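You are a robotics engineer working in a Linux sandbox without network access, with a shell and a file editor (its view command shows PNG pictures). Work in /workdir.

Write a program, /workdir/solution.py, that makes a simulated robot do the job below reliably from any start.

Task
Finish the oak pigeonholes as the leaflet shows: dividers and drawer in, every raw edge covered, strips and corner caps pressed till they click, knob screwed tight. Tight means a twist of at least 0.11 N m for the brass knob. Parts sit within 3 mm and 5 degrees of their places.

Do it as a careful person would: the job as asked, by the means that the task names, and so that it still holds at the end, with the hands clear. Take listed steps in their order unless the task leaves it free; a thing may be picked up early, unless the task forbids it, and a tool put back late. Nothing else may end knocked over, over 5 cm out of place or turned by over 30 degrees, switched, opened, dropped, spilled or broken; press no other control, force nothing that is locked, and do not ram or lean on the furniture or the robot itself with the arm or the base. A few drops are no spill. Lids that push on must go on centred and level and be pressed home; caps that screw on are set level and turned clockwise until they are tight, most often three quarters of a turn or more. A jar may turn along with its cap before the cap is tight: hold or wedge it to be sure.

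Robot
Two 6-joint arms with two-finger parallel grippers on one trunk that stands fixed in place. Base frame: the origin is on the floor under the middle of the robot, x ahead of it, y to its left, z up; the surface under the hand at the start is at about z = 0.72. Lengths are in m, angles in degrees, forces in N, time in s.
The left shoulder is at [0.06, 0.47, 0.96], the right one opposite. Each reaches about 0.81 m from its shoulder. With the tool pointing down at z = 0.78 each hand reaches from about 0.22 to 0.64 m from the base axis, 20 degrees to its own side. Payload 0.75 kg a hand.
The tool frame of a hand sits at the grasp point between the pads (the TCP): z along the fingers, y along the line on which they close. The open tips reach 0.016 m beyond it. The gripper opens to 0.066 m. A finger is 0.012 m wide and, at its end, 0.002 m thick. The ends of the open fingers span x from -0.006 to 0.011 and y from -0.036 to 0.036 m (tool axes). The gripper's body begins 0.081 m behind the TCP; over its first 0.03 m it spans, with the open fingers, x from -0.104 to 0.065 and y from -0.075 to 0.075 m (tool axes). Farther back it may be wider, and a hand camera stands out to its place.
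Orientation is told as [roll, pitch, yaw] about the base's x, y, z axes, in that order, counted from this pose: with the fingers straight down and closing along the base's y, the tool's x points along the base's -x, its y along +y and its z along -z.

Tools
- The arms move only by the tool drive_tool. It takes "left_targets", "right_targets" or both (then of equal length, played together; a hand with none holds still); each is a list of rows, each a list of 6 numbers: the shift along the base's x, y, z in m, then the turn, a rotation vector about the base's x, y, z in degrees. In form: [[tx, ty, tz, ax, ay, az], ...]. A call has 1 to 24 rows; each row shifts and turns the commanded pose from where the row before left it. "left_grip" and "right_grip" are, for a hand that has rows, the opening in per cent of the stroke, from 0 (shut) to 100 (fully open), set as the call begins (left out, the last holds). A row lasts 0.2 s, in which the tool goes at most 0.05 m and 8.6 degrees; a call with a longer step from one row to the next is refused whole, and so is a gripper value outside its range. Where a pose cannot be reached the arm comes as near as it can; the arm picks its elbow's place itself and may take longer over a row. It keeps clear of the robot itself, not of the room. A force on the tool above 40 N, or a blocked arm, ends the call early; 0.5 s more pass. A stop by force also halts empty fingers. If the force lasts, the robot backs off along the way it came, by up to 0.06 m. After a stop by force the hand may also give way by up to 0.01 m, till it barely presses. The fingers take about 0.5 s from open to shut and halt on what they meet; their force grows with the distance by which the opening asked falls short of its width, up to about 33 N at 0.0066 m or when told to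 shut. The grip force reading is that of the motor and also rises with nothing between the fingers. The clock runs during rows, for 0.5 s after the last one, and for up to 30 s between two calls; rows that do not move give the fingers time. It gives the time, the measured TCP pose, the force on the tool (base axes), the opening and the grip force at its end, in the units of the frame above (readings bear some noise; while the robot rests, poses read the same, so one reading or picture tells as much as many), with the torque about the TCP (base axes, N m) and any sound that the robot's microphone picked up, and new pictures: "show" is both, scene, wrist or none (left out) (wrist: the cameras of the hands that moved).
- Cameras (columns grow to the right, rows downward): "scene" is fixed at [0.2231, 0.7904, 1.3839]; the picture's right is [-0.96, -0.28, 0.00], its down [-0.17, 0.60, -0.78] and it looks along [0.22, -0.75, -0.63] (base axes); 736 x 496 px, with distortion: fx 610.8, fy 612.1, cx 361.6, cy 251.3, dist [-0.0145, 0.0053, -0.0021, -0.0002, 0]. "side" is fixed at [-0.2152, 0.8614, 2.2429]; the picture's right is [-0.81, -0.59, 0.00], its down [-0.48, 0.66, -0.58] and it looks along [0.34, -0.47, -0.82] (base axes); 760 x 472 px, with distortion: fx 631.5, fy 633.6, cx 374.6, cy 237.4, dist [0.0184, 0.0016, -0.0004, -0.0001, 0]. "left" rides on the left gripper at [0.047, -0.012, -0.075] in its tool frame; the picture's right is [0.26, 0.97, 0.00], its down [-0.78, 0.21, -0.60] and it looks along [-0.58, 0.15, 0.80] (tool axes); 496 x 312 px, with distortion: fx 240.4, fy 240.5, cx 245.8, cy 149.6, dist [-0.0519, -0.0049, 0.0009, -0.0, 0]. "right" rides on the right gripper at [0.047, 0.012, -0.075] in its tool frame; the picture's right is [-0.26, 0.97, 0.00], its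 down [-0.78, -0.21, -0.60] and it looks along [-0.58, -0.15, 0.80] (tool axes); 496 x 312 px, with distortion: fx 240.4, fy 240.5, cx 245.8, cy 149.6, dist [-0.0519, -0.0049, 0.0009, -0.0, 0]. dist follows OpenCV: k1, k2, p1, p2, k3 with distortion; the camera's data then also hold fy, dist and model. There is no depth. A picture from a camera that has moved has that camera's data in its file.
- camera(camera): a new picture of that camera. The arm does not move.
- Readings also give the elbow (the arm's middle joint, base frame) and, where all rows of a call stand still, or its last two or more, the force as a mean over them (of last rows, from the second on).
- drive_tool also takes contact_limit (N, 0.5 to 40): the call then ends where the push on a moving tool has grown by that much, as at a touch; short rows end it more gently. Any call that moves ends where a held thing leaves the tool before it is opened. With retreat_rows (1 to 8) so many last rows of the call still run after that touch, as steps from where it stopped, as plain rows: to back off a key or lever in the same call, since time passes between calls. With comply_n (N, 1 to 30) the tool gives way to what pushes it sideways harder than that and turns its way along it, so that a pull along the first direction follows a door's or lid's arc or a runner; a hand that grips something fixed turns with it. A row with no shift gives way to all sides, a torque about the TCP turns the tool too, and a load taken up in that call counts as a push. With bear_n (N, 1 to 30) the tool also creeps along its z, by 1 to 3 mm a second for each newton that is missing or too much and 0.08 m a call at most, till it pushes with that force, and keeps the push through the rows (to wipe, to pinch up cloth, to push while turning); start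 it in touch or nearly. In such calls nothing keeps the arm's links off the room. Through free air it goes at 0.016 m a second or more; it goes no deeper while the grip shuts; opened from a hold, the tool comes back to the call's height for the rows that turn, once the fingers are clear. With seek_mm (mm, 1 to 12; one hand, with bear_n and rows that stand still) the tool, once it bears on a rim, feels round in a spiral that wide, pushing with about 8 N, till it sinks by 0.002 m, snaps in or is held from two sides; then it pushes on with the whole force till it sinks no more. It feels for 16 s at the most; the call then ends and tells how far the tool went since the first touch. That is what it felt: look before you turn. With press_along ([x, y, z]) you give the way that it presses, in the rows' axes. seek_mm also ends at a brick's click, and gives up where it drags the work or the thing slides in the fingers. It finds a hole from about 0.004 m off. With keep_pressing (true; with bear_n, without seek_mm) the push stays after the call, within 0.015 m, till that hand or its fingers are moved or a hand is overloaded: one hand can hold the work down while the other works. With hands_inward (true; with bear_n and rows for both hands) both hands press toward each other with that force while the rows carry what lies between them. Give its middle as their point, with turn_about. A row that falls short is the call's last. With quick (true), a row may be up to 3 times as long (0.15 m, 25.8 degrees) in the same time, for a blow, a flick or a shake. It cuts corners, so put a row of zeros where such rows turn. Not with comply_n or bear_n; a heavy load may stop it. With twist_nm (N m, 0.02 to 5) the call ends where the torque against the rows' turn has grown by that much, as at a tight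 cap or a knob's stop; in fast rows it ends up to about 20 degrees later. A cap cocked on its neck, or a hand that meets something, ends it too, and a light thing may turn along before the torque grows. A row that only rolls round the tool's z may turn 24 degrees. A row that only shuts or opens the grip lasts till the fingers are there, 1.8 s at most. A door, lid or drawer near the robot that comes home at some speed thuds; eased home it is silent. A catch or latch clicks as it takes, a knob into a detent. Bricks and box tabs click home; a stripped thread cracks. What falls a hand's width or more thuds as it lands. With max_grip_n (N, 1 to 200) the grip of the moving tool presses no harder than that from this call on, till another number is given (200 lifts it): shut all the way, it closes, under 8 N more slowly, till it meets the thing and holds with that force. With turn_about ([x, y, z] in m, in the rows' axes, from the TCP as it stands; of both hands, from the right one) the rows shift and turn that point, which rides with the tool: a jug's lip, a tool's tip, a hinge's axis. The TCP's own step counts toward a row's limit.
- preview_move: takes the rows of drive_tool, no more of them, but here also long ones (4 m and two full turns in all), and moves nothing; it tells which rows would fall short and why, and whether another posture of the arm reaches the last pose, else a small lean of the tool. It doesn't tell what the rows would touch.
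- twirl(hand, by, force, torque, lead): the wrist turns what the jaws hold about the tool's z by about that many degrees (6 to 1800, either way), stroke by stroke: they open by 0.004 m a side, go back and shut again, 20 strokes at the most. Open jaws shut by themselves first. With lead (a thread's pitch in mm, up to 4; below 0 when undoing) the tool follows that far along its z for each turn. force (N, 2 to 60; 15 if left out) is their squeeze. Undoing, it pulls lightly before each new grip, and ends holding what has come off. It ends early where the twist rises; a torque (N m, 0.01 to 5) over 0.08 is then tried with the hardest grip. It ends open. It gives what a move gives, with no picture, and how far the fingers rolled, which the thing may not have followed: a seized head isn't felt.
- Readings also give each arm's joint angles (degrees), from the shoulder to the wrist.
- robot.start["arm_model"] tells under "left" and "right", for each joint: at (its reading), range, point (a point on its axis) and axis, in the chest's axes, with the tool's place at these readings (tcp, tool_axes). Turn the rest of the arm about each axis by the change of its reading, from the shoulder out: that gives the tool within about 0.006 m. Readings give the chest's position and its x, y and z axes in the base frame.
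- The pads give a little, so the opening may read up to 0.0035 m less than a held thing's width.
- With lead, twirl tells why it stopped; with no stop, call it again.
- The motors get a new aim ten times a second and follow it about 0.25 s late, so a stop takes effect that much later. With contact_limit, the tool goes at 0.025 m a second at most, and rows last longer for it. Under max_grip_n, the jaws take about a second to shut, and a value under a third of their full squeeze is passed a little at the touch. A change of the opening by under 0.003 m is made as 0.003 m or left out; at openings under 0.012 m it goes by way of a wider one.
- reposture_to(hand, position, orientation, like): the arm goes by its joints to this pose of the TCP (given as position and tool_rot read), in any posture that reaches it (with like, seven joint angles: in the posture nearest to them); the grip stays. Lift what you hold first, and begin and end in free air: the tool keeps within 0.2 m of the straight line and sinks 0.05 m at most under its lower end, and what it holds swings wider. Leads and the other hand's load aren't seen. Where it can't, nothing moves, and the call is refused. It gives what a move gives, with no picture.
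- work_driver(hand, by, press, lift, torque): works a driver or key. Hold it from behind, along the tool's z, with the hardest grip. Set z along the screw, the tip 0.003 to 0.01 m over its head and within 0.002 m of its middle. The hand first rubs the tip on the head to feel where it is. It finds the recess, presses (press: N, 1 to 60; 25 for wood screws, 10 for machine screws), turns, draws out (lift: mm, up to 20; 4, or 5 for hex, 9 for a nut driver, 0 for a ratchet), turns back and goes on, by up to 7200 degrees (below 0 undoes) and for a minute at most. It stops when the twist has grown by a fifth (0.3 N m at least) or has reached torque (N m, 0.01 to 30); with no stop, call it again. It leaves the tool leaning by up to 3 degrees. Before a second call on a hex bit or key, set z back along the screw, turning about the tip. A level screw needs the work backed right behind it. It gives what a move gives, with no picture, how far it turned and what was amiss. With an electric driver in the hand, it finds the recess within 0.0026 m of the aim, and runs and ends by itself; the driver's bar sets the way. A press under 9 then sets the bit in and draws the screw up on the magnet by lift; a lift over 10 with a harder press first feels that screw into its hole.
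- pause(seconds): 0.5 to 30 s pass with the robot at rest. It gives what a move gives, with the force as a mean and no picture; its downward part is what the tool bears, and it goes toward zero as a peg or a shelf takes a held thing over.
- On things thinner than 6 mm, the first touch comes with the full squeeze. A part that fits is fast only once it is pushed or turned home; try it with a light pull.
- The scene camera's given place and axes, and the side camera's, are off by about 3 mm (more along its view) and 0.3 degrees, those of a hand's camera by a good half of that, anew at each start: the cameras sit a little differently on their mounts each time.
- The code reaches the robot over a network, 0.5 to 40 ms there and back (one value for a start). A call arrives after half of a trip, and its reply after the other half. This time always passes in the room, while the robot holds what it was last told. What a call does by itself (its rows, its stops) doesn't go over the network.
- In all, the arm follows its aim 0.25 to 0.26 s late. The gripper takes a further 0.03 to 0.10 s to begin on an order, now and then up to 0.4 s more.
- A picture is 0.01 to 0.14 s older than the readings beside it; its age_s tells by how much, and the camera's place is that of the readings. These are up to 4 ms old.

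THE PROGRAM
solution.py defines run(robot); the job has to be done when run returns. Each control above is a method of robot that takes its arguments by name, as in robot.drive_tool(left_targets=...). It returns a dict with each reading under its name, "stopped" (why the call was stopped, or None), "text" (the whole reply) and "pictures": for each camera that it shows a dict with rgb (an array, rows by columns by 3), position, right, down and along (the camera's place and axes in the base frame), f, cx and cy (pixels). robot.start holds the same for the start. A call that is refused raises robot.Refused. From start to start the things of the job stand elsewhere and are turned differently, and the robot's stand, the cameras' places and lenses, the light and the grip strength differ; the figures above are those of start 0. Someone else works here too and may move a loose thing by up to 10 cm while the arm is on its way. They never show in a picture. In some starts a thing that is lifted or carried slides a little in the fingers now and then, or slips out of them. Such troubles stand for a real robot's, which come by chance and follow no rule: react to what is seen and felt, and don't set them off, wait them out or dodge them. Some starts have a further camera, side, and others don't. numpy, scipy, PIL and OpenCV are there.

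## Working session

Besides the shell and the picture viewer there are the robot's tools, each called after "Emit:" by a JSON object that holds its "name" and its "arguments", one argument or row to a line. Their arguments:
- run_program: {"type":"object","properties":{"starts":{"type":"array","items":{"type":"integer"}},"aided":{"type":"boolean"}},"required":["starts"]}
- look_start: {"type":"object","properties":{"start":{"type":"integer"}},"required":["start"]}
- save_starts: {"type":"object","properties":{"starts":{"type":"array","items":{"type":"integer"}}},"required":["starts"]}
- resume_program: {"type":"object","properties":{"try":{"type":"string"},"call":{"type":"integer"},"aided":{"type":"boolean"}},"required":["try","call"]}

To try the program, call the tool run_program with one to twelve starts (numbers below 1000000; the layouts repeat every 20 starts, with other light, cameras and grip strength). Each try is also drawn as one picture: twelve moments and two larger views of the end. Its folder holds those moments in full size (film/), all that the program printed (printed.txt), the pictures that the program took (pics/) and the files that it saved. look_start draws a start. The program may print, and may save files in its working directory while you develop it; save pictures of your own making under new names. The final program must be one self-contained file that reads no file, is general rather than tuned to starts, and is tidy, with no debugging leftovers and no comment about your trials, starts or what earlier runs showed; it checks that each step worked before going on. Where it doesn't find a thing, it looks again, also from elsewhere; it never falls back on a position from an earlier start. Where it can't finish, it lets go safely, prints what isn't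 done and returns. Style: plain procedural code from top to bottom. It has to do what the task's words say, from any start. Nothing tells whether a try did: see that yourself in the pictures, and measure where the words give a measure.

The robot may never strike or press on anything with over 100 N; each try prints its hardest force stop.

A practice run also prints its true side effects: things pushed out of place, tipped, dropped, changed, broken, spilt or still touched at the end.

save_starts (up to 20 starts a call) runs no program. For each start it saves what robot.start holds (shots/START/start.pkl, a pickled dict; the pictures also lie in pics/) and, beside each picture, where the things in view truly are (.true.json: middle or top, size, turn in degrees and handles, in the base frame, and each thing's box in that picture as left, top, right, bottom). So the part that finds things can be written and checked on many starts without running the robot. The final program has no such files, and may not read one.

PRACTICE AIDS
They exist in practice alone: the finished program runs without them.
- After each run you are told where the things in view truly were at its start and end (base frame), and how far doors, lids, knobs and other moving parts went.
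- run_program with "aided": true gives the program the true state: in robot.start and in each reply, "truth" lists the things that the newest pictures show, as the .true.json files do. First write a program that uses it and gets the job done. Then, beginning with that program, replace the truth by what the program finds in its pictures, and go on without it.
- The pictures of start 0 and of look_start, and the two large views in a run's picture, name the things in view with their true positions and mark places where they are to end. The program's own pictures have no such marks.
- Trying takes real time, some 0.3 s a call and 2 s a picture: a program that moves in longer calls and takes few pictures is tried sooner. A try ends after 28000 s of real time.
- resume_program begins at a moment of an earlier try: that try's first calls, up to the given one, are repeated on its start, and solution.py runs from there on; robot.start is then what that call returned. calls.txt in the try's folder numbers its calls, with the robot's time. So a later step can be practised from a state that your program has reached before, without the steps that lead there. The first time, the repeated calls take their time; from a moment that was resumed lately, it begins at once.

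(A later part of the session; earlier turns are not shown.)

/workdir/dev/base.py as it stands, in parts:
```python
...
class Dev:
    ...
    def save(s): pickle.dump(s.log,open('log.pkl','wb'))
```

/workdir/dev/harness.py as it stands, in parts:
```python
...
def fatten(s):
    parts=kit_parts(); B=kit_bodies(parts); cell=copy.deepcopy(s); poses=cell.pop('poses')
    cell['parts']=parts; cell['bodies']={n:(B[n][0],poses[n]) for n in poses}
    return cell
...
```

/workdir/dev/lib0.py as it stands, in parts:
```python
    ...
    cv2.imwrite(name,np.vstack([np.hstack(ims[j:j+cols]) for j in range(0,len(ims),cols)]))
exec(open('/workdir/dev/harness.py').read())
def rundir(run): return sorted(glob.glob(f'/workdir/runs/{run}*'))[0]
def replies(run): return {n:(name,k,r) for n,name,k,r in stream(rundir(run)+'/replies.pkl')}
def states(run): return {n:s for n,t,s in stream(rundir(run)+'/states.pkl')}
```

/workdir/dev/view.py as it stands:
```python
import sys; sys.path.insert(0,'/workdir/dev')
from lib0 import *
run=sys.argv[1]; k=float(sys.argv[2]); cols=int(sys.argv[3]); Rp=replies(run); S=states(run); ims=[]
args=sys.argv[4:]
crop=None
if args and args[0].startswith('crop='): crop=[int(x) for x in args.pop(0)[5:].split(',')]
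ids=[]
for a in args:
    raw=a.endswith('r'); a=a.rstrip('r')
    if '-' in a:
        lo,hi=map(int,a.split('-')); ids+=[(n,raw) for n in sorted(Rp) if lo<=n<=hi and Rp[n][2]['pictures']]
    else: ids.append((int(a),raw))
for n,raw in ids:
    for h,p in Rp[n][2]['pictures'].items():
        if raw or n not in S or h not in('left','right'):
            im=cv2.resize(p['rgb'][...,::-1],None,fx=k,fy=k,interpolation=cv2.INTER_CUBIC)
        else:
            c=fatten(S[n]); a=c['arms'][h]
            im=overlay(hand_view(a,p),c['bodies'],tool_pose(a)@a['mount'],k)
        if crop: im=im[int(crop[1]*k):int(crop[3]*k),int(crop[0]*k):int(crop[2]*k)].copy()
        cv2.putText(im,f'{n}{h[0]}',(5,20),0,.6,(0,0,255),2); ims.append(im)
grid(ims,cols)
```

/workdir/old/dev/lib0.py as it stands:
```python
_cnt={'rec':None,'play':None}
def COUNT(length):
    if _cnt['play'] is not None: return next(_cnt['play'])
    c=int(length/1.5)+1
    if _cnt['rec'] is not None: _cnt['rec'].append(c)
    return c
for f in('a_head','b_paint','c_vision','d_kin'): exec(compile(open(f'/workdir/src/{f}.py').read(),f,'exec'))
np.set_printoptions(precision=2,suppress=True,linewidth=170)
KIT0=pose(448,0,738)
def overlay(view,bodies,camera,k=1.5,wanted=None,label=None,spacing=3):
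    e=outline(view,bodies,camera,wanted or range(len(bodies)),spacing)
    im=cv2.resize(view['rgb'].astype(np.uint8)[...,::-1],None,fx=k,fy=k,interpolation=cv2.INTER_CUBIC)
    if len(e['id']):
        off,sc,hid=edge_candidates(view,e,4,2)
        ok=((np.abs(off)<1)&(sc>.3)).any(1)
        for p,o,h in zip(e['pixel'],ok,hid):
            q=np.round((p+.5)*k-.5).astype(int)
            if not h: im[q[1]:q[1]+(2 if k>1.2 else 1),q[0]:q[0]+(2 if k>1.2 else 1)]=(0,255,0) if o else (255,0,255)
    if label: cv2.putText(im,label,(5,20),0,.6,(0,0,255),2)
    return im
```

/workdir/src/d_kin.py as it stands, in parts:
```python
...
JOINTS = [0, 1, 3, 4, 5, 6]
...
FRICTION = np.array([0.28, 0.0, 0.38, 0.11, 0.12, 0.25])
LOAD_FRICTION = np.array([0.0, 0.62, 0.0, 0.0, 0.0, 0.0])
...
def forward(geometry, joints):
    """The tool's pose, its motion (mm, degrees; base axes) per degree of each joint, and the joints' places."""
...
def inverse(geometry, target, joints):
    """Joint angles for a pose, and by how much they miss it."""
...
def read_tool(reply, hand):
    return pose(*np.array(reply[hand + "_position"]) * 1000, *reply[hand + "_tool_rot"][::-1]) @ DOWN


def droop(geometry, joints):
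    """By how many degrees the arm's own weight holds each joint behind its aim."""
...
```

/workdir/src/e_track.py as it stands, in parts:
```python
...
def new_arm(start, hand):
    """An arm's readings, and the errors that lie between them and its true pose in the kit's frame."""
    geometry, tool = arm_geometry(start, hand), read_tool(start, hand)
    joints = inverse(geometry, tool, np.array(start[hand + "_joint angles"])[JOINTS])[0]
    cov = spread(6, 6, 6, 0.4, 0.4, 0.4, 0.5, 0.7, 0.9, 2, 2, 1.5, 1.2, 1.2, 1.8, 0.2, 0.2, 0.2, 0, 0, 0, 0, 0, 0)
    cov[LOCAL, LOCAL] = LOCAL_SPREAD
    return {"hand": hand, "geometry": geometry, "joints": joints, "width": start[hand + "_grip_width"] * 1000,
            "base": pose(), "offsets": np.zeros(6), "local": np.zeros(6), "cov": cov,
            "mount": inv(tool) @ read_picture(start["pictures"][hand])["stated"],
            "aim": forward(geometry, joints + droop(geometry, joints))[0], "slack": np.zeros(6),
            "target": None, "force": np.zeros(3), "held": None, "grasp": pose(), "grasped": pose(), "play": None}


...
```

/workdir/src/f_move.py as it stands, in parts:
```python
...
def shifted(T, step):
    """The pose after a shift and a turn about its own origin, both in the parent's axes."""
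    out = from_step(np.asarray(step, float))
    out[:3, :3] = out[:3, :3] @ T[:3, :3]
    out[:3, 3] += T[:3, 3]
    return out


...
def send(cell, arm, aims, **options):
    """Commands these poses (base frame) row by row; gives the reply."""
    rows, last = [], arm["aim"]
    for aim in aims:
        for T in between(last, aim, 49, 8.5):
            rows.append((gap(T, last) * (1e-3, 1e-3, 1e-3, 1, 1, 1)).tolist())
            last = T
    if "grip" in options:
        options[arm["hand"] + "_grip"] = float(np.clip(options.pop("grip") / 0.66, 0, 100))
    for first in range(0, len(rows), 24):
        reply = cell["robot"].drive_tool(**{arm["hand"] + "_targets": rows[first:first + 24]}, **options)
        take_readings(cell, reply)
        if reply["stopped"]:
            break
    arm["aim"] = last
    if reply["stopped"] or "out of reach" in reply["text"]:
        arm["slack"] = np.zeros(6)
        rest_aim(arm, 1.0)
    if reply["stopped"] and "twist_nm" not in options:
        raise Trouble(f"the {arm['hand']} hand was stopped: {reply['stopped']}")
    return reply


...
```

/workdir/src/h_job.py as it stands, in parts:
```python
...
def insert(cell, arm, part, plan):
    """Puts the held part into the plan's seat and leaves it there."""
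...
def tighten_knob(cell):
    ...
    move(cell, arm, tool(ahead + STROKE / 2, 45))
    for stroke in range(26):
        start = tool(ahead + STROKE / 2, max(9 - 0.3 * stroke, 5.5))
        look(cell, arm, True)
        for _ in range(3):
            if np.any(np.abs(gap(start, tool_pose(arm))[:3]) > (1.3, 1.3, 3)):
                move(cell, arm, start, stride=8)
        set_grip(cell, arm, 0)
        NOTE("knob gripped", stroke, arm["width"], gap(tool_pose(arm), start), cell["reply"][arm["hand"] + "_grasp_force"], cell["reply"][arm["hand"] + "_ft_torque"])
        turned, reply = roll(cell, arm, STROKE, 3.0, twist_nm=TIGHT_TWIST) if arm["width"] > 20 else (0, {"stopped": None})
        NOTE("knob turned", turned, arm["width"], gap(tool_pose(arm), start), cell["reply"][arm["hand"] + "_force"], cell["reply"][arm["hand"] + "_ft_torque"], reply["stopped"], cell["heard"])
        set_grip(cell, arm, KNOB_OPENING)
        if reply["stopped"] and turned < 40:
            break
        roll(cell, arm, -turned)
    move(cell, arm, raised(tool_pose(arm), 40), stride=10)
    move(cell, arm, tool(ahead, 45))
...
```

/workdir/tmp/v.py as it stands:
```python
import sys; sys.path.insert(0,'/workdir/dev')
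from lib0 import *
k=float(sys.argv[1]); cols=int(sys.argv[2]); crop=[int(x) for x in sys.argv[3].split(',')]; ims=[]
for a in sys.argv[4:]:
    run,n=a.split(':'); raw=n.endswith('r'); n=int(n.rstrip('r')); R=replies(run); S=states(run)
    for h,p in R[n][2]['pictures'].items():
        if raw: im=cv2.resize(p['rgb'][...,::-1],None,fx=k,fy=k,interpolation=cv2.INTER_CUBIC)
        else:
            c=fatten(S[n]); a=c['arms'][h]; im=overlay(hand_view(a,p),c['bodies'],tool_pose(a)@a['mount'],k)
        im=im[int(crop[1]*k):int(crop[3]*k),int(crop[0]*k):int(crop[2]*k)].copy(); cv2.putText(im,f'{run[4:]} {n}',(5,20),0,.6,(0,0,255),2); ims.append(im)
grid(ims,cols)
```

```bash
cd /workdir; f(){ awk -v a=$2 -v b=$3 '$1+0>=a && $1+0<=b' runs/021_start$1/log.txt | grep -E "$4" | tr -s ' ' | sed 's/\[ /[/g; s/ \]/]/g' | cut -c1-${W:-140}; }; f 28 205 216 'PLAN|held|guide|level|entered|CHECK|heard'; f 32 220 230 'PLAN|held|guide|level|entered|CHECK|heard'; echo; f 29 62 107 'PLAN|held|guide|level|entered|CHECK|heard'
```

```text
205 held [-0.52 0.02 -0.12 0.17 0.06 -0.09] 18 20 | far [-0.19 -0.03 -1.18 -0.01 0.12 0.01] 19 20 
207 held [-0.36 -0.01 0.09 0.01 -0.03 0.01] 19 22 | far [-0.76 0.08 0.87 0.04 -0.32 0.06] 19 22 
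209 guide [0. -1.4 -1.5 1. 1.] [-0.43 -5.17 -2.31 19.82 -0.16 0.22] [0.0, -0.1, 2.6]
210 guide [0. 0.8 -2.5 0. 1.] [-0.04 -5.82 -3.41 19.93 -0.25 0.25] [2.2, -1.3, 3.6]
211 guide [0. 0.2 -5. 0. 0.] [-0.16 -0.57 -5.38 0.13 0.07 -0.14] [-2.8, 3.6, 0.2]
211 level far right cap 5.38 of 5
212 guide [-0.09 -0.26 -7.5] [0.07 -0.63 -7.25 -0.17 0.07 0.06] [-1.2, 0.8, 4.4]
213 held [-0.17 0.01 0.08 0.15 -0.03 -0.1] 19 22 | far [-0.55 0.02 0.81 0.11 0.04 -0.17] 19 22 
213 entered far right cap 7.35 of 7
214 *** drive_tool ['heard: snap']
215 == CHECK far right cap clock 366.5 real 679 cpu 36
215 == CHECK failed clock 366.5 real 679 cpu 36
220 held [-0.61 -0. -0.15 0.12 0.09 -0.08] 20 20 | far [-0.46 -0. -0.5 0.02 0.6 -0.02] 19 20 
222 held [-0.59 -0. -0.12 0.21 0.1 -0.15] 18 18 | far [-0.37 -0. -0.81 -0.03 0.45 0.04] 16 16 
224 guide [0. -1.4 -1.5 1. 1.] [-0.42 -5.77 -1.91 19.83 0.28 0.07] [0.2, 1.0, 2.2]
225 guide [0. 0.8 -2.5 0. 1.] [-0.31 -5.66 -2.87 19.9 0.02 0.32] [4.4, -1.8, 2.7]
226 guide [0. 0.2 -5. 0. 0.] [-0.1 -0.26 -7.02 0.19 0.03 0.19] [-3.5, 4.1, 1.7]
226 level far right cap 7.02 of 5
227 held [-0.39 -0. 0.08 -0.04 0.08 0.04] 20 20 | far [-0.63 -0. 0.65 0.06 0.94 -0.12] 16 16 
227 entered far right cap 7.07 of 7
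228 *** drive_tool ['heard: snap']
229 == CHECK far right cap clock 392.0 real 768 cpu 46
229 == CHECK failed clock 392.0 real 769 cpu 46

62 PLAN right upright ('right', 36, 180, 10, 0, 180, [487, 558]) True
74 held [-0.17 -0.15 0.26 0.38 -0.33 0.03] 199 267 | far [-0.22 -0.15 0.35 0.36 -0.35 0.03] 198 267 
76 held [-0.12 -0.15 0.23 0.37 -0.31 0.03] 191 260 | far [-0.16 -0.16 0.29 0.36 -0.32 0.03] 192 260 
78 guide [-2.5 -3. -2.5 1. 1.] [-0.53 26.87 -1.59 -19.74 2.23 0.44] [0.5, -0.9, -0.2]
79 guide [1.2 -3. -2.5 1. 1.] [4.19 25.61 -2.9 -19.83 1.96 0.2] [6.8, 5.6, -3.2]
80 guide [1.2 -3. -3. 0. 1.] [1.45 26.72 -6.96 -19.95 0.01 -0.2] [-4.6, -4.3, -2.3]
81 guide [0.8 0.8 -3.5 0. 1.] [1.36 28.94 -6.84 -20.07 -0.2 -0.12] [5.6, 5.7, -3.2]
82 guide [0. 0.2 -5. 0. 0.] [0.68 1.57 -9.3 0.11 -0.43 -0.23] [-5.7, -7.6, -1.7]
82 level right upright 8.57 of 5
83 guide [-0.66 -0.86 -12.5] [0.82 0.02 -15.15 0.41 -0.03 -0.2] [-0.4, -0.5, 1.3]
84 held [-0.12 -0.15 0.22 0.15 -0.41 0.38] 219 265 | far [-0.15 -0.16 0.27 0.14 -0.43 0.38] 219 265 
84 entered right upright 15.4 of 12
85 guide [-0.45 -0.41 -22.4] [0.92 0.07 -16.42 0.1 0.1 -0.32] [-2.3, -3.7, 7.9]
86 guide [-1.41 -0.62 -12.26] [-0.17 -0.31 -12.1 0.19 -0.2 -0.] [-0.8, -0.4, -4.0]
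87 guide [-1.41 -0.62 -23.26] [-1.6 -0.69 -17.21 -0.29 0.4 -0.36] [-0.4, 0.0, 12.2]
88 guide [1.19 0.85 -12.53] [-0.86 0.39 -16.69 -0.29 0.2 -0.45] [12.3, 12.3, -5.5]
89 guide [1.19 0.85 -23.53] [-0.84 0.52 -17.19 -0.58 0.6 -0.42] [3.2, 2.8, 11.8]
90 guide [-0.6 1.39 -12.18] [-0.64 1.57 -13.56 -0.1 -0.09 -0.17] [-1.5, 1.3, -5.5]
91 guide [-0.6 1.39 -23.18] [-0.59 1.2 -16.76 -0.39 0.11 -0.34] [-3.1, -3.0, 9.4]
92 guide [0.08 -0.82 -12.58] [-0.49 -0.05 -10.67 -0.09 0. -0.45] [3.4, 3.3, -2.2]
93 guide [0.08 -0.82 -23.58] [-0.1 -0.2 -17.09 -0.08 0.31 -0.49] [-0.2, 1.6, 12.9]
94 guide [1.91 -0.25 -12.57] [0.13 0.09 -16.87 -0.08 0.11 -0.48] [1.9, -1.0, -13.0]
95 guide [1.91 -0.25 -23.57] [0.08 0.25 -17.28 -0.48 0.61 -0.44] [1.8, 2.7, 13.3]
96 guide [-1.4 -0.7 -12.25] [-0.78 0.1 -9.13 -0.09 -0.29 -0.23] [-4.6, -3.5, -4.3]
97 guide [-1.4 -0.7 -23.25] [-0.67 -0.81 -17.33 -0.18 -0.19 -0.45] [-2.2, 0.8, 14.0]
98 guide [0.1 1.79 -13.01] [-0.35 -0.21 -17.42 -0.48 -0.09 -0.41] [8.5, 11.7, -6.7]
99 guide [0.1 1.79 -24.01] [-0.52 -0.27 -17.72 -0.58 0.01 -0.4] [1.8, 2.2, 13.3]
100 guide [0.32 1. -13.69] [-0.07 0.23 -17.24 -0.28 0.12 -0.35] [0.3, 0.6, -13.6]
101 guide [0.32 1. -24.69] [-0.41 0.08 -17.64 -0.38 0.32 -0.34] [1.1, 0.9, 13.3]
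102 guide [-0.2 0.44 -13.11] [0.41 0.28 -16.33 -0.18 0.02 -0.26] [-2.2, -3.1, -14.2]
103 guide [-0.2 0.44 -24.11] [-0.23 0.03 -17.14 -0.28 0.22 -0.45] [-1.4, -2.6, 12.2]
104 guide [0.97 1.01 -12.77] [0.04 0.19 -16.94 -0.18 0.12 -0.47] [1.3, 0.7, -13.4]
105 guide [0.97 1.01 -23.77] [-0.14 0.21 -17.44 -0.48 0.52 -0.33] [2.4, 2.1, 13.4]
106 guide [-0.66 1.55 -12.56] [0.44 1.28 -15.2 -0.28 -0.18 -0.34] [-2.2, -0.6, -10.2]
107 guide [-0.66 1.55 -23.56] [-0.06 0.94 -16.41 -0.38 0.12 -0.34] [-2.2, -1.4, 14.4]
107 == CHECK failed clock 190.7 real 374 cpu 23
```

```bash
cd /workdir; python3 - <<'EOF'
import glob,re
for d in sorted(glob.glob('runs/021*')):
    L=open(d+'/log.txt').read().split('\n'); o=[]
    for i,l in enumerate(L):
        if ' PLAN ' in l: part=l.split('PLAN ')[1].split('(')[0]+('' if l.endswith('True') else '(st)')
        if 'heard' in l and '***' in l:
            nx=L[i+1].split(); what=nx[1] if nx[0]==l.split()[0] else 'open'
            f=nx[2] if what=='press' else ''
            if what=='guide': f=re.findall(r'\[(.*?)\]',L[i+1])[-1].split(',')[-1]
            s=l.split('heard: ')[1][:-2]
            o.append(f"{l.split()[0]} {''.join(w[0] for w in part.split()[:-1])}{part.split()[-1][:4]}:{'' if s=='snap' else s}{what[0]}{f.strip()}")
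    print(d[9:],' | '.join(o))
EOF
python3 - <<'EOF'
import sys; sys.path.insert(0,'/workdir/dev')
from lib0 import *
for run,n in (('021_start28',214),('021_start32',228),('021_start26',213)):
    R=replies(run)
    for k in (n-2,n-1,n,n+1):
        name,kw,r=R[k]; h='left'
        print(k,r['clock'],r[h+'_position'],r[h+'_force'],r[h+'_grip_width'],r[h+'_grasp_force'],r.get('heard'),len(kw[h+'_targets']),kw.get('left_grip'))
EOF
```

```text
start26 234 frcap:g11.3 | 278 nrcap:g7.1 | 300 flcap:g11.8 | 322 nlcap:g15.1 | 353 fstri:p21 | 381 nstri:p21 | 430 lwstri:p10 | 457 lustri:p10 | 492 rustri:p10 | 519 rwstri:p10 | 569 ldstri:p21 | 598 mdstri:p21 | 626 rdstri:p15
start27 228 frcap:g14.9 | 251 nrcap:g14.3 | 272 flcap:g12.7 | 293 nlcap:g13.3 | 323 fstri:p15 | 352 nstri:p21
start28 214 frc(st):o
start29 
start30 238 frcap:g12.7 | 284 nrcap:g15.3 | 307 flcap:g14.8 | 329 nlcap:g12.6 | 360 fstri:p21 | 389 nstri:p21 | 438 lwstri:p10 | 465 lustri:p10
start31 231 frcap:g11.0 | 276 nrcap:g10.2 | 299 flcap:g17.1 | 321 nlcap:g12.2 | 353 fstri:p21 | 381 nstri:p21 | 431 lwstri:p10
start32 228 frc(st):o
start33 228 frcap:g9.4 | 277 nrcap:o | 297 flcap:g12.3 | 318 nlcap:g15.2 | 350 fstri:p21 | 379 nstri:p21 | 429 lwstri:p10 | 457 lustri:p10 | 501 rustri:p10 | 527 rwstri:p10 | 579 ldstri:p21 | 636 mdstri:p21 | 677 rdstri:p21
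212 362.4 [0.3493, 0.1193, 0.846] [-1.2, 0.8, 4.4] 0.0144 33.1 None 2 None
213 363.2 [0.3494, 0.1193, 0.846] [-1.8, 0.9, 3.3] 0.0144 33.0 None 1 None
214 365.2 [0.349, 0.1198, 0.8461] [-1.9, 1.6, -0.1] 0.0254 0.1 snap 1 37.878787878787875
215 366.5 [0.3489, 0.1206, 0.8681] [-0.9, -1.6, -2.1] 0.0254 0.0 None 4 None
226 388.4 [0.3558, 0.1332, 0.8459] [-3.5, 4.1, 1.7] 0.0145 30.7 None 18 None
227 389.1 [0.3558, 0.1332, 0.8459] [-2.7, 2.5, 1.7] 0.0145 30.7 None 1 None
228 390.7 [0.3563, 0.1336, 0.8456] [-2.5, 2.9, 0.9] 0.0255 0.0 snap 1 37.878787878787875
229 392.0 [0.3572, 0.135, 0.866] [-0.3, 0.0, -3.4] 0.0255 0.1 None 4 None
211 374.8 [0.3495, 0.1268, 0.8475] [-2.6, 2.6, 0.3] 0.0146 33.2 None 18 None
212 375.5 [0.3495, 0.1268, 0.8476] [-3.9, 3.0, -0.3] 0.0143 33.8 None 1 None
213 377.1 [0.3494, 0.1275, 0.8476] [-4.0, 3.4, 0.3] 0.0254 0.0 None 1 37.878787878787875
214 378.5 [0.3492, 0.1282, 0.8695] [-0.8, -0.2, -3.2] 0.0254 0.0 None 4 None
```

```bash
cd /workdir; f(){ awk -v a=$2 -v b=$3 '$1+0>=a && $1+0<=b' runs/021_start$1/log.txt | grep -E "$4" | tr -s ' ' | sed 's/\[ /[/g; s/ \]/]/g' | cut -c1-${W:-140}; }; f 33 270 279 'PLAN|guide|level|entered|CHECK|heard'; python3 - <<'EOF'
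import glob,re
for d in sorted(glob.glob('runs/02[01]*')):
    L=open(d+'/log.txt').read().split('\n'); o=[]; st=False
    for i,l in enumerate(L):
        if ' PLAN ' in l: st='cap' in l and l.endswith('False')
        if ' guide ' in l: g=l
        if st and ' entered ' in l: o.append((l.split()[-3],re.findall(r'\[(.*?)\]',g)[1].split()[:2],re.findall(r'\[(.*?)\]',g)[2]))
    print(d[9:],o)
EOF
echo; f 30 466 640 'PLAN|see r|grip|level|entered|CHECK|heard|press|search|SLID' | head -60
```

```text
270 guide [0. 0.2 -5. 0. 0.] [-0.83 -0.53 -5.08 0.12 0. 0.29] [-2.5, -0.1, -0.1]
270 level near right cap 5.08 of 5
271 guide [0.42 -0.25 -7.5] [-0.69 0.01 -6.88 0.18 0.3 0.15] [-0.1, 1.2, 4.2]
272 entered near right cap 7.31 of 7
273 guide [0. 0. -8.] [-0.44 -0.07 -8.28 0.14 0.03 0.19] [1.3, 0.9, 11.8]
274 guide [0. 0. -8.] [-0.52 -0.02 -8.37 0.31 -0.16 0.28] [1.0, 1.4, 16.5]
275 guide [0. 0. -8.] [-0.41 -0.01 -8.37 0.31 -0.26 0.27] [2.1, 1.3, 22.2]
276 guide [0. 0. -8.] [-0.73 -0.25 -8.17 0.14 -0.07 0.19] [1.6, -0.2, 3.1]
277 *** drive_tool ['heard: snap']
278 == CHECK near right cap clock 465.8 real 942 cpu 44
278 PLAN far left cap ('left', 7.7, 0, 20, 0, 0, [279, 556]) True
start20 [('7.52', ['0.11', '-0.49'], '-4.2, 4.7, 1.0')]
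start21 [('7.17', ['0.02', '-0.64'], '-3.3, 2.4, -0.1')]
start22 [('7.31', ['0.07', '-0.25'], '-4.2, 3.9, 0.1')]
start23 [('6.85', ['0.04', '-0.54'], '-3.2, 2.5, 0.1')]
start24 [('6.86', ['0.14', '-0.69'], '-3.5, 2.1, 0.3')]
start25 [('6.65', ['-0.01', '-0.72'], '-2.8, 2.5, -0.8')]
start26 [('6.3', ['0.1', '-0.29'], '-2.6, 2.6, 0.3'), ('6.51', ['-0.27', '-0.33'], '-4.0, 3.1, 1.8')]
start27 [('7.56', ['0.23', '-0.21'], '-4.3, 3.0, 0.5')]
start28 [('7.35', ['0.07', '-0.63'], '-1.2, 0.8, 4.4')]
start29 []
start30 [('6.31', ['0.73', '-0.49'], '-4.0, 3.2, 0.3'), ('5.92', ['-0.48', '-0.43'], '-4.1, 3.1, -0.1')]
start31 [('7.37', ['0.05', '-0.93'], '-3.0, 3.6, 0.1'), ('7.07', ['-0.34', '-0.04'], '0.7, -2.6, 4.1')]
start32 [('7.07', ['-0.1', '-0.26'], '-3.5, 4.1, 1.7')]
start33 [('6.22', ['-0.28', '-0.41'], '-3.7, 3.2, 0.0'), ('6.4', ['-0.19', '-0.42'], '-3.4, 3.5, 0.3')]

466 == CHECK left upright strip clock 776.1 real 1685 cpu 71
466 PLAN right upright strip ('right', 6.4, 0, 0, 0, 0, [284, 526]) True
468 see right upright strip [0.01 1.44 -0. -0. -0. -0.55] 64 96
470 see right upright strip [-0.03 -0.26 0.01 -0. 0.01 0.34] 50 74
473 grip right upright strip 14.8 [-0.81 -0.52 -0.51 0.17 0.38 0.06]
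484 level right upright strip 2.34 of 5.4
488 entered right upright strip 2.44 of 5.4
497 level right upright strip 2.62 of 5.4
501 entered right upright strip 2.5 of 5.4
510 level right upright strip 1.37 of 5.4
519 level right upright strip 3.07 of 5.4
523 entered right upright strip 3.07 of 5.4
532 level right upright strip 2.03 of 5.4
541 level right upright strip 3.52 of 5.4
545 entered right upright strip 3.39 of 5.4
551 press 10 [-8.03 6.48 -8.17 -0. 0.57 1.] [1.2, 5.6, 12.4]
552 press 15 [-8.14 6.38 -8.27 -0. 0.57 1.] [2.6, 7.5, 15.3]
553 press 21 [-8.14 6.37 -8.55 -0.07 0.64 0.99] [3.7, 10.1, 21.5]
558 press 10 [-9.53 6.65 -8.3 -0.57 1.01 1.13] [-0.5, 4.2, 12.1]
559 press 15 [-9.42 6.53 -8.5 -0.64 0.94 1.09] [0.2, 4.1, 17.8]
560 press 21 [-9.54 5.93 -8.66 -0.77 1.1 1.19] [-2.9, 1.7, 22.8]
565 press 10 [-0.23 -3.21 -8.27 -1.06 0.58 0.39] [1.3, -0.5, 13.2]
566 press 15 [-0.14 -3.91 -8.55 -1.14 0.64 0.29] [2.6, 0.3, 16.0]
567 press 21 [-0.25 -3.91 -8.75 -1.13 0.65 0.39] [2.5, 1.0, 21.8]
568 == CHECK staged right upright strip clock 939.7 real 2104 cpu 85
568 PLAN right upright strip ('right', 6.4, 0, 0, 0, 0, [524, 525]) True
570 see right upright strip [-0. 0.44 -0.03 0.01 0.02 0.13] 37 67
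572 see right upright strip [-0. 0.4 -0.01 0. 0. 0.17] 41 58
576 grip right upright strip 0.0 [-0.82 -1.07 -1.43 -0.24 0.53 -0.12]
578 PLAN right upright strip ('right', 6.4, 0, 0, 0, 0, [525, 525]) True
580 see right upright strip [-0. 0.16 -0.02 0.01 -0. -0.44] 37 65
582 see right upright strip [0. 0.21 -0.01 0. 0.01 0.45] 34 56
586 grip right upright strip 0.0 [-0.71 -1.66 -0.82 -0.35 0.32 0.07]
588 PLAN right upright strip ('right', 6.4, 0, 0, 0, 0, [525, 525]) True
590 see right upright strip [-0. -0.11 -0.02 0.01 0. -0.58] 35 62
592 see right upright strip [0. 0.34 -0.01 0. 0. 0.02] 25 56
596 grip right upright strip 0.0 [0.15 -1. -0.28 -0.28 -0.2 -0.4]
598 PLAN right upright strip ('right', 6.4, 0, 0, 0, 0, [525, 525]) True
600 see right upright strip [-0. 0.05 -0.01 0. 0.01 -0.11] 29 46
602 see right upright strip [-0. -0.06 0. -0. 0.01 0.67] 36 57
605 grip right upright strip 0.0 [-0.46 -0.25 -1.75 0.27 0.26 -0.01]
607 PLAN right upright strip ('right', 6.4, 0, 0, 0, 0, [525, 525]) True
609 see right upright strip [-0. 0.02 -0.01 0.01 0.01 -0.64] 36 65
611 see right upright strip [0. 0.29 -0.01 0. 0. 0.05] 25 50
614 grip right upright strip 0.0 [-1.4 -1.38 -3.21 -0.57 0.43 -0.02]
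616 PLAN right upright strip ('right', 6.4, 0, 0, 0, 0, [525, 525]) True
618 see right upright strip [-0. -0.28 0.01 -0. -0. -0.02] 24 54
620 see right upright strip [-0. -0.04 0. -0. -0. -0.05] 26 51
623 grip right upright strip 0.0 [-0.45 -1.37 -3.55 0.17 0.34 -0.24]
625 PLAN right upright strip ('right', 6.4, 0, 0, 0, 0, [525, 525]) True
627 see right upright strip [-0. -0.1 -0.02 0.01 0.01 -0.05] 36 45
629 see right upright strip [0. 0.29 -0.01 0. 0. 0.07] 25 40
632 grip right upright strip 0.0 [0.22 0.46 0.16 0.45 -0.01 0.05]
634 == CHECK failed clock 1034.0 real 2230 cpu 107
```

```bash
cd /workdir; f(){ awk -v a=$2 -v b=$3 '$1+0>=a && $1+0<=b' runs/021_start$1/log.txt | grep -E "$4" | tr -s ' ' | sed 's/\[ /[/g; s/ \]/]/g' | cut -c1-${W:-140}; }; f 30 474 502 'guide|level|entered|held|hand'; echo; f 33 466 496 'grip|guide|level|entered|held'; python3 tmp/v.py 2 3 100,0,400,260 021_start30:478 021_start30:488 021_start30:545 021_start30:478r 021_start30:488r 021_start30:545r
```

```text
476 hand right [-1.16 0.85 1.12 -0.03 0.34 -0.06] 488 597 
476 held [-0.04 -0.17 -0.17 -0.26 -0.1 0.14] 31 44 | far [0.05 -0.07 -1.06 -0.11 0.18 0.15] 30 43 
478 hand right [-0.14 -0.1 0.04 -0.01 0.06 0.06] 469 544 
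478 held [-0.03 -0.18 -0.16 -0.29 -0.09 0.14] 28 41 | far [0. 0. -0.24 -0.06 -0.09 0.24] 30 44 
480 guide [-3.7 -2.2 -2. 1. 1.] [2.75 -3.38 2.74 19.76 -4.11 0.86] [1.4, 0.8, 1.1]
481 guide [2.5 1. -3. 1. 1.] [1.92 -6.65 4.12 20.43 -4.72 0.31] [10.8, 7.6, -2.9]
482 guide [2. 1. -3.5 0. 1.] [2.53 -9.22 -2.39 19.82 -0.33 -0.53] [-2.2, -3.5, 4.0]
483 guide [1.2 1. -5. 0. 0.4] [2.82 -6.07 -2.34 7.98 -0.09 -0.52] [-1.1, -3.5, 8.5]
484 guide [0.5 0.3 -5.4 -0.15 0.] [2.93 -3.45 -2.97 -0.17 0.56 -0.56] [-4.6, -7.6, 6.8]
484 level right upright strip 2.34 of 5.4
485 guide [1. -1. -5.9] [3.02 -3.1 -2.63 -0.38 0.26 -0.46] [-0.5, -2.1, 10.6]
486 guide [0.2 -1.3 -5.9] [3.63 -1.67 -1.86 -0.18 -0.25 -0.36] [-3.4, -6.1, 6.7]
487 guide [1.8 -0.4 -5.9] [3.56 -1.53 -1.38 0.02 -0.45 -0.35] [6.5, 5.6, 0.8]
488 hand right [-0.93 -0.28 0.73 -0.07 0.12 0.1] 356 441 
488 held [-0.05 -0.44 -0.21 -0.5 -0. 0.04] 43 56 | far [0.22 -0.11 -1.78 -0.19 0.32 0.09] 48 62 
488 entered right upright strip 2.44 of 5.4
489 guide [0. 0. 15.] [1.03 0.27 16.41 -0.07 0.04 0.01] [0.7, 1.8, -3.2]
491 hand right [-0.24 0.11 0.21 0. 0.09 -0.] 513 612 
491 held [0.03 -0.43 -0.19 -0.49 0.01 -0.08] 49 64 | far [0.17 -0.14 -1.56 -0.11 0.48 0.03] 49 63 
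493 guide [-4.9 -2.8 -2. 1. 1.] [2.86 -2.23 2.1 19.64 -3.93 0.82] [0.3, 0.3, 3.4]
494 guide [2.5 1. -3. 1. 1.] [1.9 -7.76 4.48 20.61 -4.84 0.25] [10.9, 8.3, -2.6]
495 guide [2. 1. -3.5 0. 1.] [2.42 -9.75 -2.51 19.82 -0.49 -0.29] [-1.0, -2.8, 3.5]
496 guide [1.2 1. -5. 0. 0.4] [2.65 -7.01 -2.49 7.99 -0.04 -0.41] [-3.0, -6.3, 7.1]
497 guide [0.5 0.3 -5.4 -0.15 0.] [3.14 -4.76 -3.21 0.04 0.53 -0.65] [-6.2, -8.4, 7.7]
497 level right upright strip 2.62 of 5.4
498 guide [1. -1. -5.9] [3.31 -3.81 -2.48 -0.08 -0.09 -0.65] [0.0, -2.9, 11.4]
499 guide [0.2 -1.3 -5.9] [3.51 -3.3 -2.38 -0.08 -0.08 -0.55] [-5.1, -8.5, 7.2]
500 guide [1.8 -0.4 -5.9] [3.37 -3.06 -1.7 0.12 -0.39 -0.54] [5.8, 4.8, 1.7]
501 hand right [-0.65 -0.18 0.51 -0.1 0.05 0.07] 370 423 
501 held [-0.01 -0.45 -0.21 -0.52 -0. 0.04] 43 56 | far [0.25 -0.12 -1.8 -0.09 0.38 0.11] 48 62 
501 entered right upright strip 2.5 of 5.4
502 guide [0. 0. 15.] [-0.13 -0.77 15.3 -0.2 0.11 -0.11] [-0.5, 1.6, -3.4]

468 held [-0.26 -0.23 -0.24 -0.42 -0.13 0.57] 67 68 | far [-0.1 -0.06 -1.08 -0.15 0.12 0.62] 67 67 
470 held [-0.27 -0.14 -0.16 -0.16 -0.09 0.62] 31 32 | far [-0.12 -0.06 -0.97 -0.09 0.16 0.64] 31 32 
472 guide [-3.7 -2.2 -2. 1. 1.] [1.75 -3.01 1.89 19.61 -3.86 1.06] [0.2, 0.6, 1.5]
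473 guide [2.5 1. -3. 1. 1.] [-0.37 -5.76 4.01 20.36 -4.91 0.72] [9.4, 7.0, -2.5]
474 guide [2. 1. -3.5 0. 1.] [0.34 -8.45 -2.25 19.69 -0.17 -0.08] [-2.5, -3.7, 3.8]
475 guide [1.2 1. -5. 0. 0.4] [0.38 -4.4 -1.74 8.24 -0.19 -0.04] [-2.2, -4.8, 6.8]
476 guide [0.5 0.3 -5.4 -0.15 0.] [0.86 -1.46 -2.19 0.09 0.23 -0.15] [-4.1, -7.3, 7.8]
476 level right upright strip 1.93 of 5.4
477 guide [0. 0. 15.] [-1.26 1.06 15.27 -0.1 -0.29 0.19] [1.6, 0.9, -2.5]
479 held [-0.18 -0.27 -0.18 -0.3 -0.04 0.24] 49 54 | far [0. 0. -1.54 -0.05 -0.48 0.12] 54 55 
481 guide [-4.9 -2.8 -2. 1. 1.] [1.84 -3.42 0.35 19.56 -3.88 0.79] [-1.1, -0.5, 1.2]
482 guide [2.5 1. -3. 1. 1.] [-0.86 -6.2 4.05 20.19 -4.81 0.61] [8.3, 6.0, -4.1]
483 guide [2. 1. -3.5 0. 1.] [-0.06 -8.36 -2.3 19.76 -0.16 -0.16] [-1.7, -2.7, 3.5]
484 guide [1.2 1. -5. 0. 0.4] [-0.06 -5.01 -1.53 8.11 -0.31 -0.21] [-1.1, -3.7, 6.1]
485 guide [0.5 0.3 -5.4 -0.15 0.] [0.4 -2.25 -2.28 0.15 0.29 -0.13] [-5.2, -8.0, 7.2]
485 level right upright strip 1.95 of 5.4
486 guide [0. 0. 15.] [-1.65 0.73 15.54 -0.05 -0.03 0.19] [0.7, 0.3, -3.4]
488 held [-0.19 -0.14 -0.07 -0.19 0.01 0.31] 27 32 | far [-0.21 0.11 -0.34 0.06 -0.89 0.25] 40 62 SLID
490 guide [-2.9 -1.4 -2. 1. 1.] [0.13 -4.12 0.81 19.86 -3.81 0.58] [-1.6, -0.4, 1.7]
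491 guide [2.5 1. -3. 1. 1.] [-0.26 -4.56 2.48 20.2 -4.59 0.65] [10.9, 10.2, -4.2]
492 guide [2. 1. -3.5 0. 1.] [-0.09 -5.88 -2.2 20.26 -0.31 -0.05] [-1.4, -0.8, 3.9]
493 guide [1.2 1. -5. 0. 0.4] [0.14 -1.58 -4.94 8.41 -0.13 -0.18] [-1.7, -1.8, 2.4]
494 guide [0.5 0.3 -5.4 -0.15 0.] [0.18 0.4 -7.2 0.14 0.54 0.04] [-3.8, -5.0, 3.5]
494 level right upright strip 6.59 of 5.4
495 held [0.01 -0.45 -0.19 -0.54 -0.01 0.2] 49 50 | far [0.05 -0.05 -2.11 -0.04 -0.05 0.19] 46 47 
495 entered right upright strip 6.8 of 5.4
```

```bash
cd /workdir; cat > tmp/q.py <<'EOF'
import sys; sys.path.insert(0,'/workdir/dev')
from lib0 import *
run,h,a,b=sys.argv[1],sys.argv[2],int(sys.argv[3]),int(sys.argv[4])
R=replies(run); S=states(run); c=fatten(S[a]); arm=c['arms'][h]; aim=arm['aim']; G=arm['geometry']; last=arm['joints']
print('joints',last,'droop',droop(G,last),'fric',FRICTION+LOAD_FRICTION*np.abs(droop(G,last)))
T,J,_=forward(G,last); print('J',J[:3].round(1).tolist())
for n in range(a+1,b+1):
    name,k,r=R[n]
    for row in k.get(h+'_targets',[]): aim=shifted(aim,np.array(row)*(1e3,1e3,1e3,1,1,1))
    q=inverse(G,read_tool(r,h),np.array(r[h+'_joint angles'])[JOINTS])[0]; qa=inverse(G,aim,q)[0]
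    print(n,'dq',q-last,'aim-q-droop',qa-q-droop(G,q),r[h+'_force']); last=q
EOF
python3 tmp/q.py 021_start30 right 476 484; python3 tmp/q.py 021_start33 right 479 486;  python3 tmp/q.py 021_start33 right 488 494
```

```text
joints [46.94 24.51 91.68 15.22 44.62 37.07] droop [ 0.   -1.16 -0.48  0.02 -0.15 -0.02] fric [0.28 0.72 0.38 0.11 0.12 0.25]
J [[-7.0, -0.8, -3.8, -1.5, -2.7, 0.0], [5.7, -0.9, -4.0, 1.8, -1.9, -0.0], [0.0, -9.0, -5.9, 0.6, -1.1, -0.0]]
477 dq [-0.26  2.62 -0.7   0.51 -1.28 -1.03] aim-q-droop [-0.21  0.74 -0.58 -0.07  0.04  0.13] [-4.2, -4.3, 1.0]
478 dq [-0.02  0.   -0.03 -0.04  0.    0.11] aim-q-droop [-0.18  0.74 -0.56 -0.03  0.03  0.02] [-3.8, -3.3, 0.5]
479 dq [ 0.01  1.14 -0.05  0.04 -0.82 -0.41] aim-q-droop [ 0.43  0.55  0.63  0.08 -0.38  0.19] [-0.4, 0.2, 1.9]
480 dq [ 0.07  1.06  1.01  0.36 -2.05 -0.53] aim-q-droop [ 0.41  0.73  0.59  0.18 -0.19  0.14] [1.4, 0.8, 1.1]
481 dq [-0.12 -0.91  1.64  0.46 -1.63 -0.13] aim-q-droop [ 1.12 -0.67  1.05 -0.06  0.75  0.21] [10.8, 7.6, -2.9]
482 dq [-1.45  1.75 -3.01  2.75  5.36 -1.53] aim-q-droop [ 0.57  1.05  0.32  0.38  0.3  -0.35] [-2.2, -3.5, 4.0]
483 dq [  3.58   4.88 -10.95 -12.81  13.07  12.32] aim-q-droop [ 1.02  1.21  0.29 -0.13 -0.03  0.51] [-1.1, -3.5, 8.5]
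484 dq [ 2.14  4.92 -9.36 -5.65 10.84  4.87] aim-q-droop [ 0.78  1.25  0.26 -0.02 -0.55  0.37] [-4.6, -7.6, 6.8]
joints [44.89 28.33 88.88 17.46 47.42 32.72] droop [ 0.   -1.2  -0.47  0.03 -0.14 -0.02] fric [0.28 0.74 0.38 0.11 0.12 0.25]
J [[-6.9, -1.1, -4.0, -1.5, -2.8, -0.0], [5.9, -1.1, -4.0, 2.0, -1.8, -0.0], [0.0, -9.0, -5.6, 0.7, -0.8, -0.0]]
480 dq [ 0.23  0.94  0.56  0.21 -1.41  0.28] aim-q-droop [ 0.21  0.82  0.07 -0.07  0.23  0.34] [1.3, -0.6, 1.8]
481 dq [ 0.03  1.32  0.68  0.06 -1.41 -0.47] aim-q-droop [-0.42  0.86 -0.05  0.13  0.21 -0.32] [-1.1, -0.5, 1.2]
482 dq [ 0.14 -1.39  2.09  0.12 -1.85 -0.04] aim-q-droop [ 0.61 -0.32  0.4   0.25  1.18 -0.36] [8.3, 6.0, -4.1]
483 dq [-1.52  1.87 -3.31  3.02  5.71 -1.74] aim-q-droop [ 0.2   1.36 -0.2   0.2   0.49 -0.44] [-1.7, -2.7, 3.5]
484 dq [  3.73   4.6  -10.55 -13.    12.39  12.37] aim-q-droop [ 0.53  1.82 -0.72 -0.08  0.76  0.12] [-1.1, -3.7, 6.1]
485 dq [ 2.11  4.87 -9.3  -5.68 10.61  4.64] aim-q-droop [ 0.37  1.99 -1.03 -0.03  0.53  0.16] [-5.2, -8.0, 7.2]
486 dq [ 0.51 -1.13 -1.44 -0.4   2.51  0.31] aim-q-droop [ 0.04 -0.57 -0.83 -0.09  0.38  0.19] [0.7, 0.3, -3.4]
joints [45.29 27.76 89.5  16.66 47.28 34.06] droop [ 0.   -1.19 -0.47  0.03 -0.14 -0.02] fric [0.28 0.74 0.38 0.11 0.12 0.25]
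J [[-6.9, -1.1, -4.0, -1.5, -2.8, -0.0], [5.8, -1.1, -4.0, 2.0, -1.9, -0.0], [0.0, -9.0, -5.6, 0.7, -0.8, -0.0]]
489 dq [-0.39  1.28  0.29  2.21 -0.85 -2.03] aim-q-droop [-0.45  0.86  0.08 -0.02  0.24 -0.4 ] [0.7, 0.3, 1.5]
490 dq [-0.12  1.39  0.61  0.53 -1.47 -0.84] aim-q-droop [-0.43  0.86  0.04 -0.24  0.28 -0.38] [-1.6, -0.4, 1.7]
491 dq [ 0.14 -0.55  0.94 -0.13 -1.23 -0.06] aim-q-droop [ 0.53 -0.75  0.94  0.08  0.94 -0.4 ] [10.9, 10.2, -4.2]
492 dq [-1.42  1.53 -2.79  3.15  4.99 -1.82] aim-q-droop [ 0.03  1.31 -0.19 -0.27  0.98 -0.2 ] [-1.4, -0.8, 3.9]
493 dq [  3.74   5.17 -11.11 -13.16  12.45  12.83] aim-q-droop [ 0.37  1.14 -0.12 -0.47  0.97  0.12] [-1.7, -1.8, 2.4]
494 dq [ 2.13  4.99 -9.35 -5.95 10.69  4.83] aim-q-droop [ 0.2   1.17 -0.38 -0.24  0.56  0.17] [-3.8, -5.0, 3.5]
```

```bash
cd /workdir; python3 - <<'EOF'
import glob,re
import numpy as np
for d in sorted(glob.glob('runs/019*')+glob.glob('runs/021*')):
    L=open(d+'/log.txt').read().split('\n'); o=[]; part=None
    for i,l in enumerate(L):
        if ' PLAN ' in l:
            part=l.split('PLAN ')[1].split('(')[0].strip(); ok='strip' not in part and 'cap' not in part and 'knob' not in part; h=l.split("('")[1][0]
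        if ' guide ' in l and ok:
            a,b,f=[np.array(x.replace(',',' ').split(),float) for x in re.findall(r'\[(.*?)\]',l)]
            if len(a)==3 and -80<a[2]<-10 and b[2]-a[2]>3.5: o.append(f"{l.split()[0]}{part[0]}{part.split()[-1][:2]}{h}:{-b[2]:.0f}/{f[2]:.0f}N")
        if ' level ' in l and ok and float(l.split()[-3])<3.5: o.append(f"{l.split()[0]}{part[0]}{part.split()[-1][:2]}{h}:LEVEL{l.split()[-3]}")
    print(d[5:],' '.join(o))
EOF
python3 - <<'EOF'
from PIL import Image
import glob
f=sorted(glob.glob('/workdir/runs/021_start29/film/*'))[-1]; a=Image.open(f); print(a.size)
b=Image.open('/workdir/runs/021_start29/film.png'); print(b.size); b.crop((0,600,1280,1000)).save('/workdir/tmp/m.png')
EOF
```

```text
019_start14 
019_start15 
019_start16 
019_start17 
019_start18 
019_start19 
021_start26 77rupr:17/7N 79rupr:17/10N 81rupr:17/7N
021_start27 31lupl:17/6N
021_start28 32lupl:16/2N
021_start29 85rupr:16/8N 87rupr:17/12N 89rupr:17/12N 91rupr:17/9N 93rupr:17/13N 95rupr:17/13N 97rupr:17/14N 99rupr:18/13N 101rupr:18/13N 103rupr:17/12N 105rupr:17/13N 107rupr:16/14N
021_start30 179ldil:LEVEL1.43
021_start31 
021_start32 31lupl:16/4N
021_start33 
(640, 400)
(1280, 1000)
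```

View /workdir/tmp/m.png

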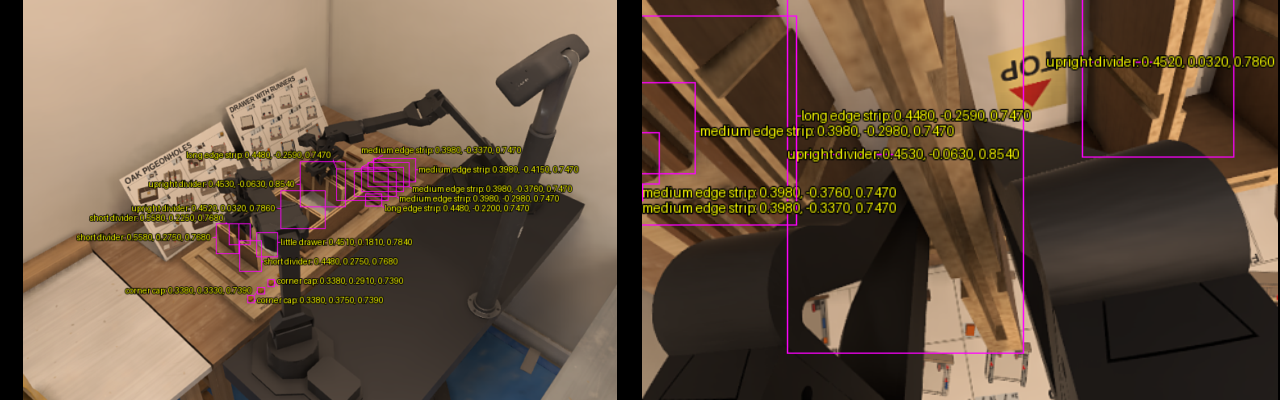

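```bash
cd /workdir; f(){ awk -v a=$2 -v b=$3 '$1+0>=a && $1+0<=b' runs/021_start$1/log.txt | grep -E "$4" | tr -s ' ' | sed 's/\[ /[/g; s/ \]/]/g' | cut -c1-${W:-140}; }; f 26 76 86 guide; echo; f 27 30 35 guide; echo; f 28 31 36 guide; echo; f 32 30 35 guide; python3 dev/view.py 021_start29 3 2 crop=100,0,400,200 76r 84r
```

```text
77 guide [-0.44 -0.88 -22.37] [0.38 0.6 -17.05 -0.17 -0.15 -0.16] [-5.8, -6.2, 7.1]
78 guide [-1.32 -0.92 -12.8] [-0.78 -0.66 -10.06 -0.06 -0.24 -0.08] [-2.3, -2.1, -4.3]
79 guide [-1.32 -0.92 -23.8] [-2.11 -0.52 -17.02 -0.46 0.15 -0.31] [-1.1, -1.3, 10.4]
80 guide [1.31 0.74 -12.77] [-1. 0.42 -16.91 -0.56 0.15 -0.29] [11.6, 12.0, -7.2]
81 guide [1.31 0.74 -23.77] [-0.95 0.61 -17.18 -0.86 0.54 -0.13] [-1.2, -2.8, 7.2]
82 guide [-0.6 1.49 -12.26] [0.45 1.71 -12.93 -0.25 -0.25 -0.04] [1.3, 2.6, -5.1]
83 guide [-0.6 1.49 -23.26] [1.23 1.73 -26.13 -0.15 -0.45 -0.04] [-1.8, -2.2, 0.5]
84 guide [-1. -0.01 -50.36] [0.45 0.74 -52.31 0.04 -0.17 -0.03] [-0.5, 0.1, 0.4]
85 guide [-0.85 -0.4 -77.02] [0.01 0.93 -78.3 0.03 -0.28 -0.] [0.1, -1.6, 0.2]
86 guide [-0.64 -0.69 -84.5] [0.04 0.85 -83.89 0.03 -0.29 -0.1] [0.4, -1.5, 4.6]

31 guide [-0.39 -0.27 -21.67] [-0.96 0.12 -16.84 -0.23 -0.13 0.19] [-6.7, 5.6, 6.5]
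32 guide [-1.37 -0.33 -12.61] [-1.37 0.67 -14.52 0.11 0.44 0.26] [-2.2, 0.7, -4.2]
33 guide [-1.37 -0.33 -23.61] [0.46 0.48 -25.39 -0.22 0.09 0.13] [0.8, -1.2, 0.5]
34 guide [-0.52 -0.24 -50.24] [-0.92 0.53 -53.5 -0.2 0.05 0.19] [4.1, -2.0, 0.1]
35 guide [-0.76 -0.24 -78.42] [-0.55 0.13 -79.17 0.06 0.3 0.11] [0.1, -0.7, 1.0]

32 guide [1. -0.41 -20.44] [1.08 0.87 -15.59 -0.14 -0.45 -0.39] [-1.4, 5.4, 2.3]
33 guide [0.2 -0.83 -10.84] [0.73 0.21 -9.18 -0.14 -0.03 0.06] [0.7, -1.9, -3.9]
34 guide [0.2 -0.83 -21.84] [-0.76 -0.56 -24.81 0.06 0.36 0.28] [0.5, 0.8, 1.1]
35 guide [-0.54 -0.19 -49.2] [0.05 0.45 -50.05 -0.29 0.01 0.17] [0.9, -1.4, 0.4]
36 guide [-0.25 -0.11 -75.03] [-0.09 0.56 -75.37 -0.36 -0.13 0.24] [1.0, -1.5, 1.5]

31 guide [0.92 -0.53 -21.16] [1.26 0.87 -15.68 -0.04 -0.52 -0.37] [-2.5, 4.8, 3.8]
32 guide [0.2 -0.96 -10.79] [1.34 -0.11 -10.18 0.02 0.07 -0.06] [-0.3, 2.1, -4.6]
33 guide [0.2 -0.96 -21.79] [0.17 -0.12 -24.22 -0.28 0.01 -0.16] [1.2, -1.7, 0.8]
34 guide [0.18 -0.22 -49.21] [-0.24 0.04 -50.87 -0.2 0.03 -0.17] [0.8, -2.1, 0.7]
35 guide [-0.05 0.01 -75.82] [-0.45 0.59 -77.3 -0.3 -0.01 0.04] [1.5, -1.9, 1.1]
```

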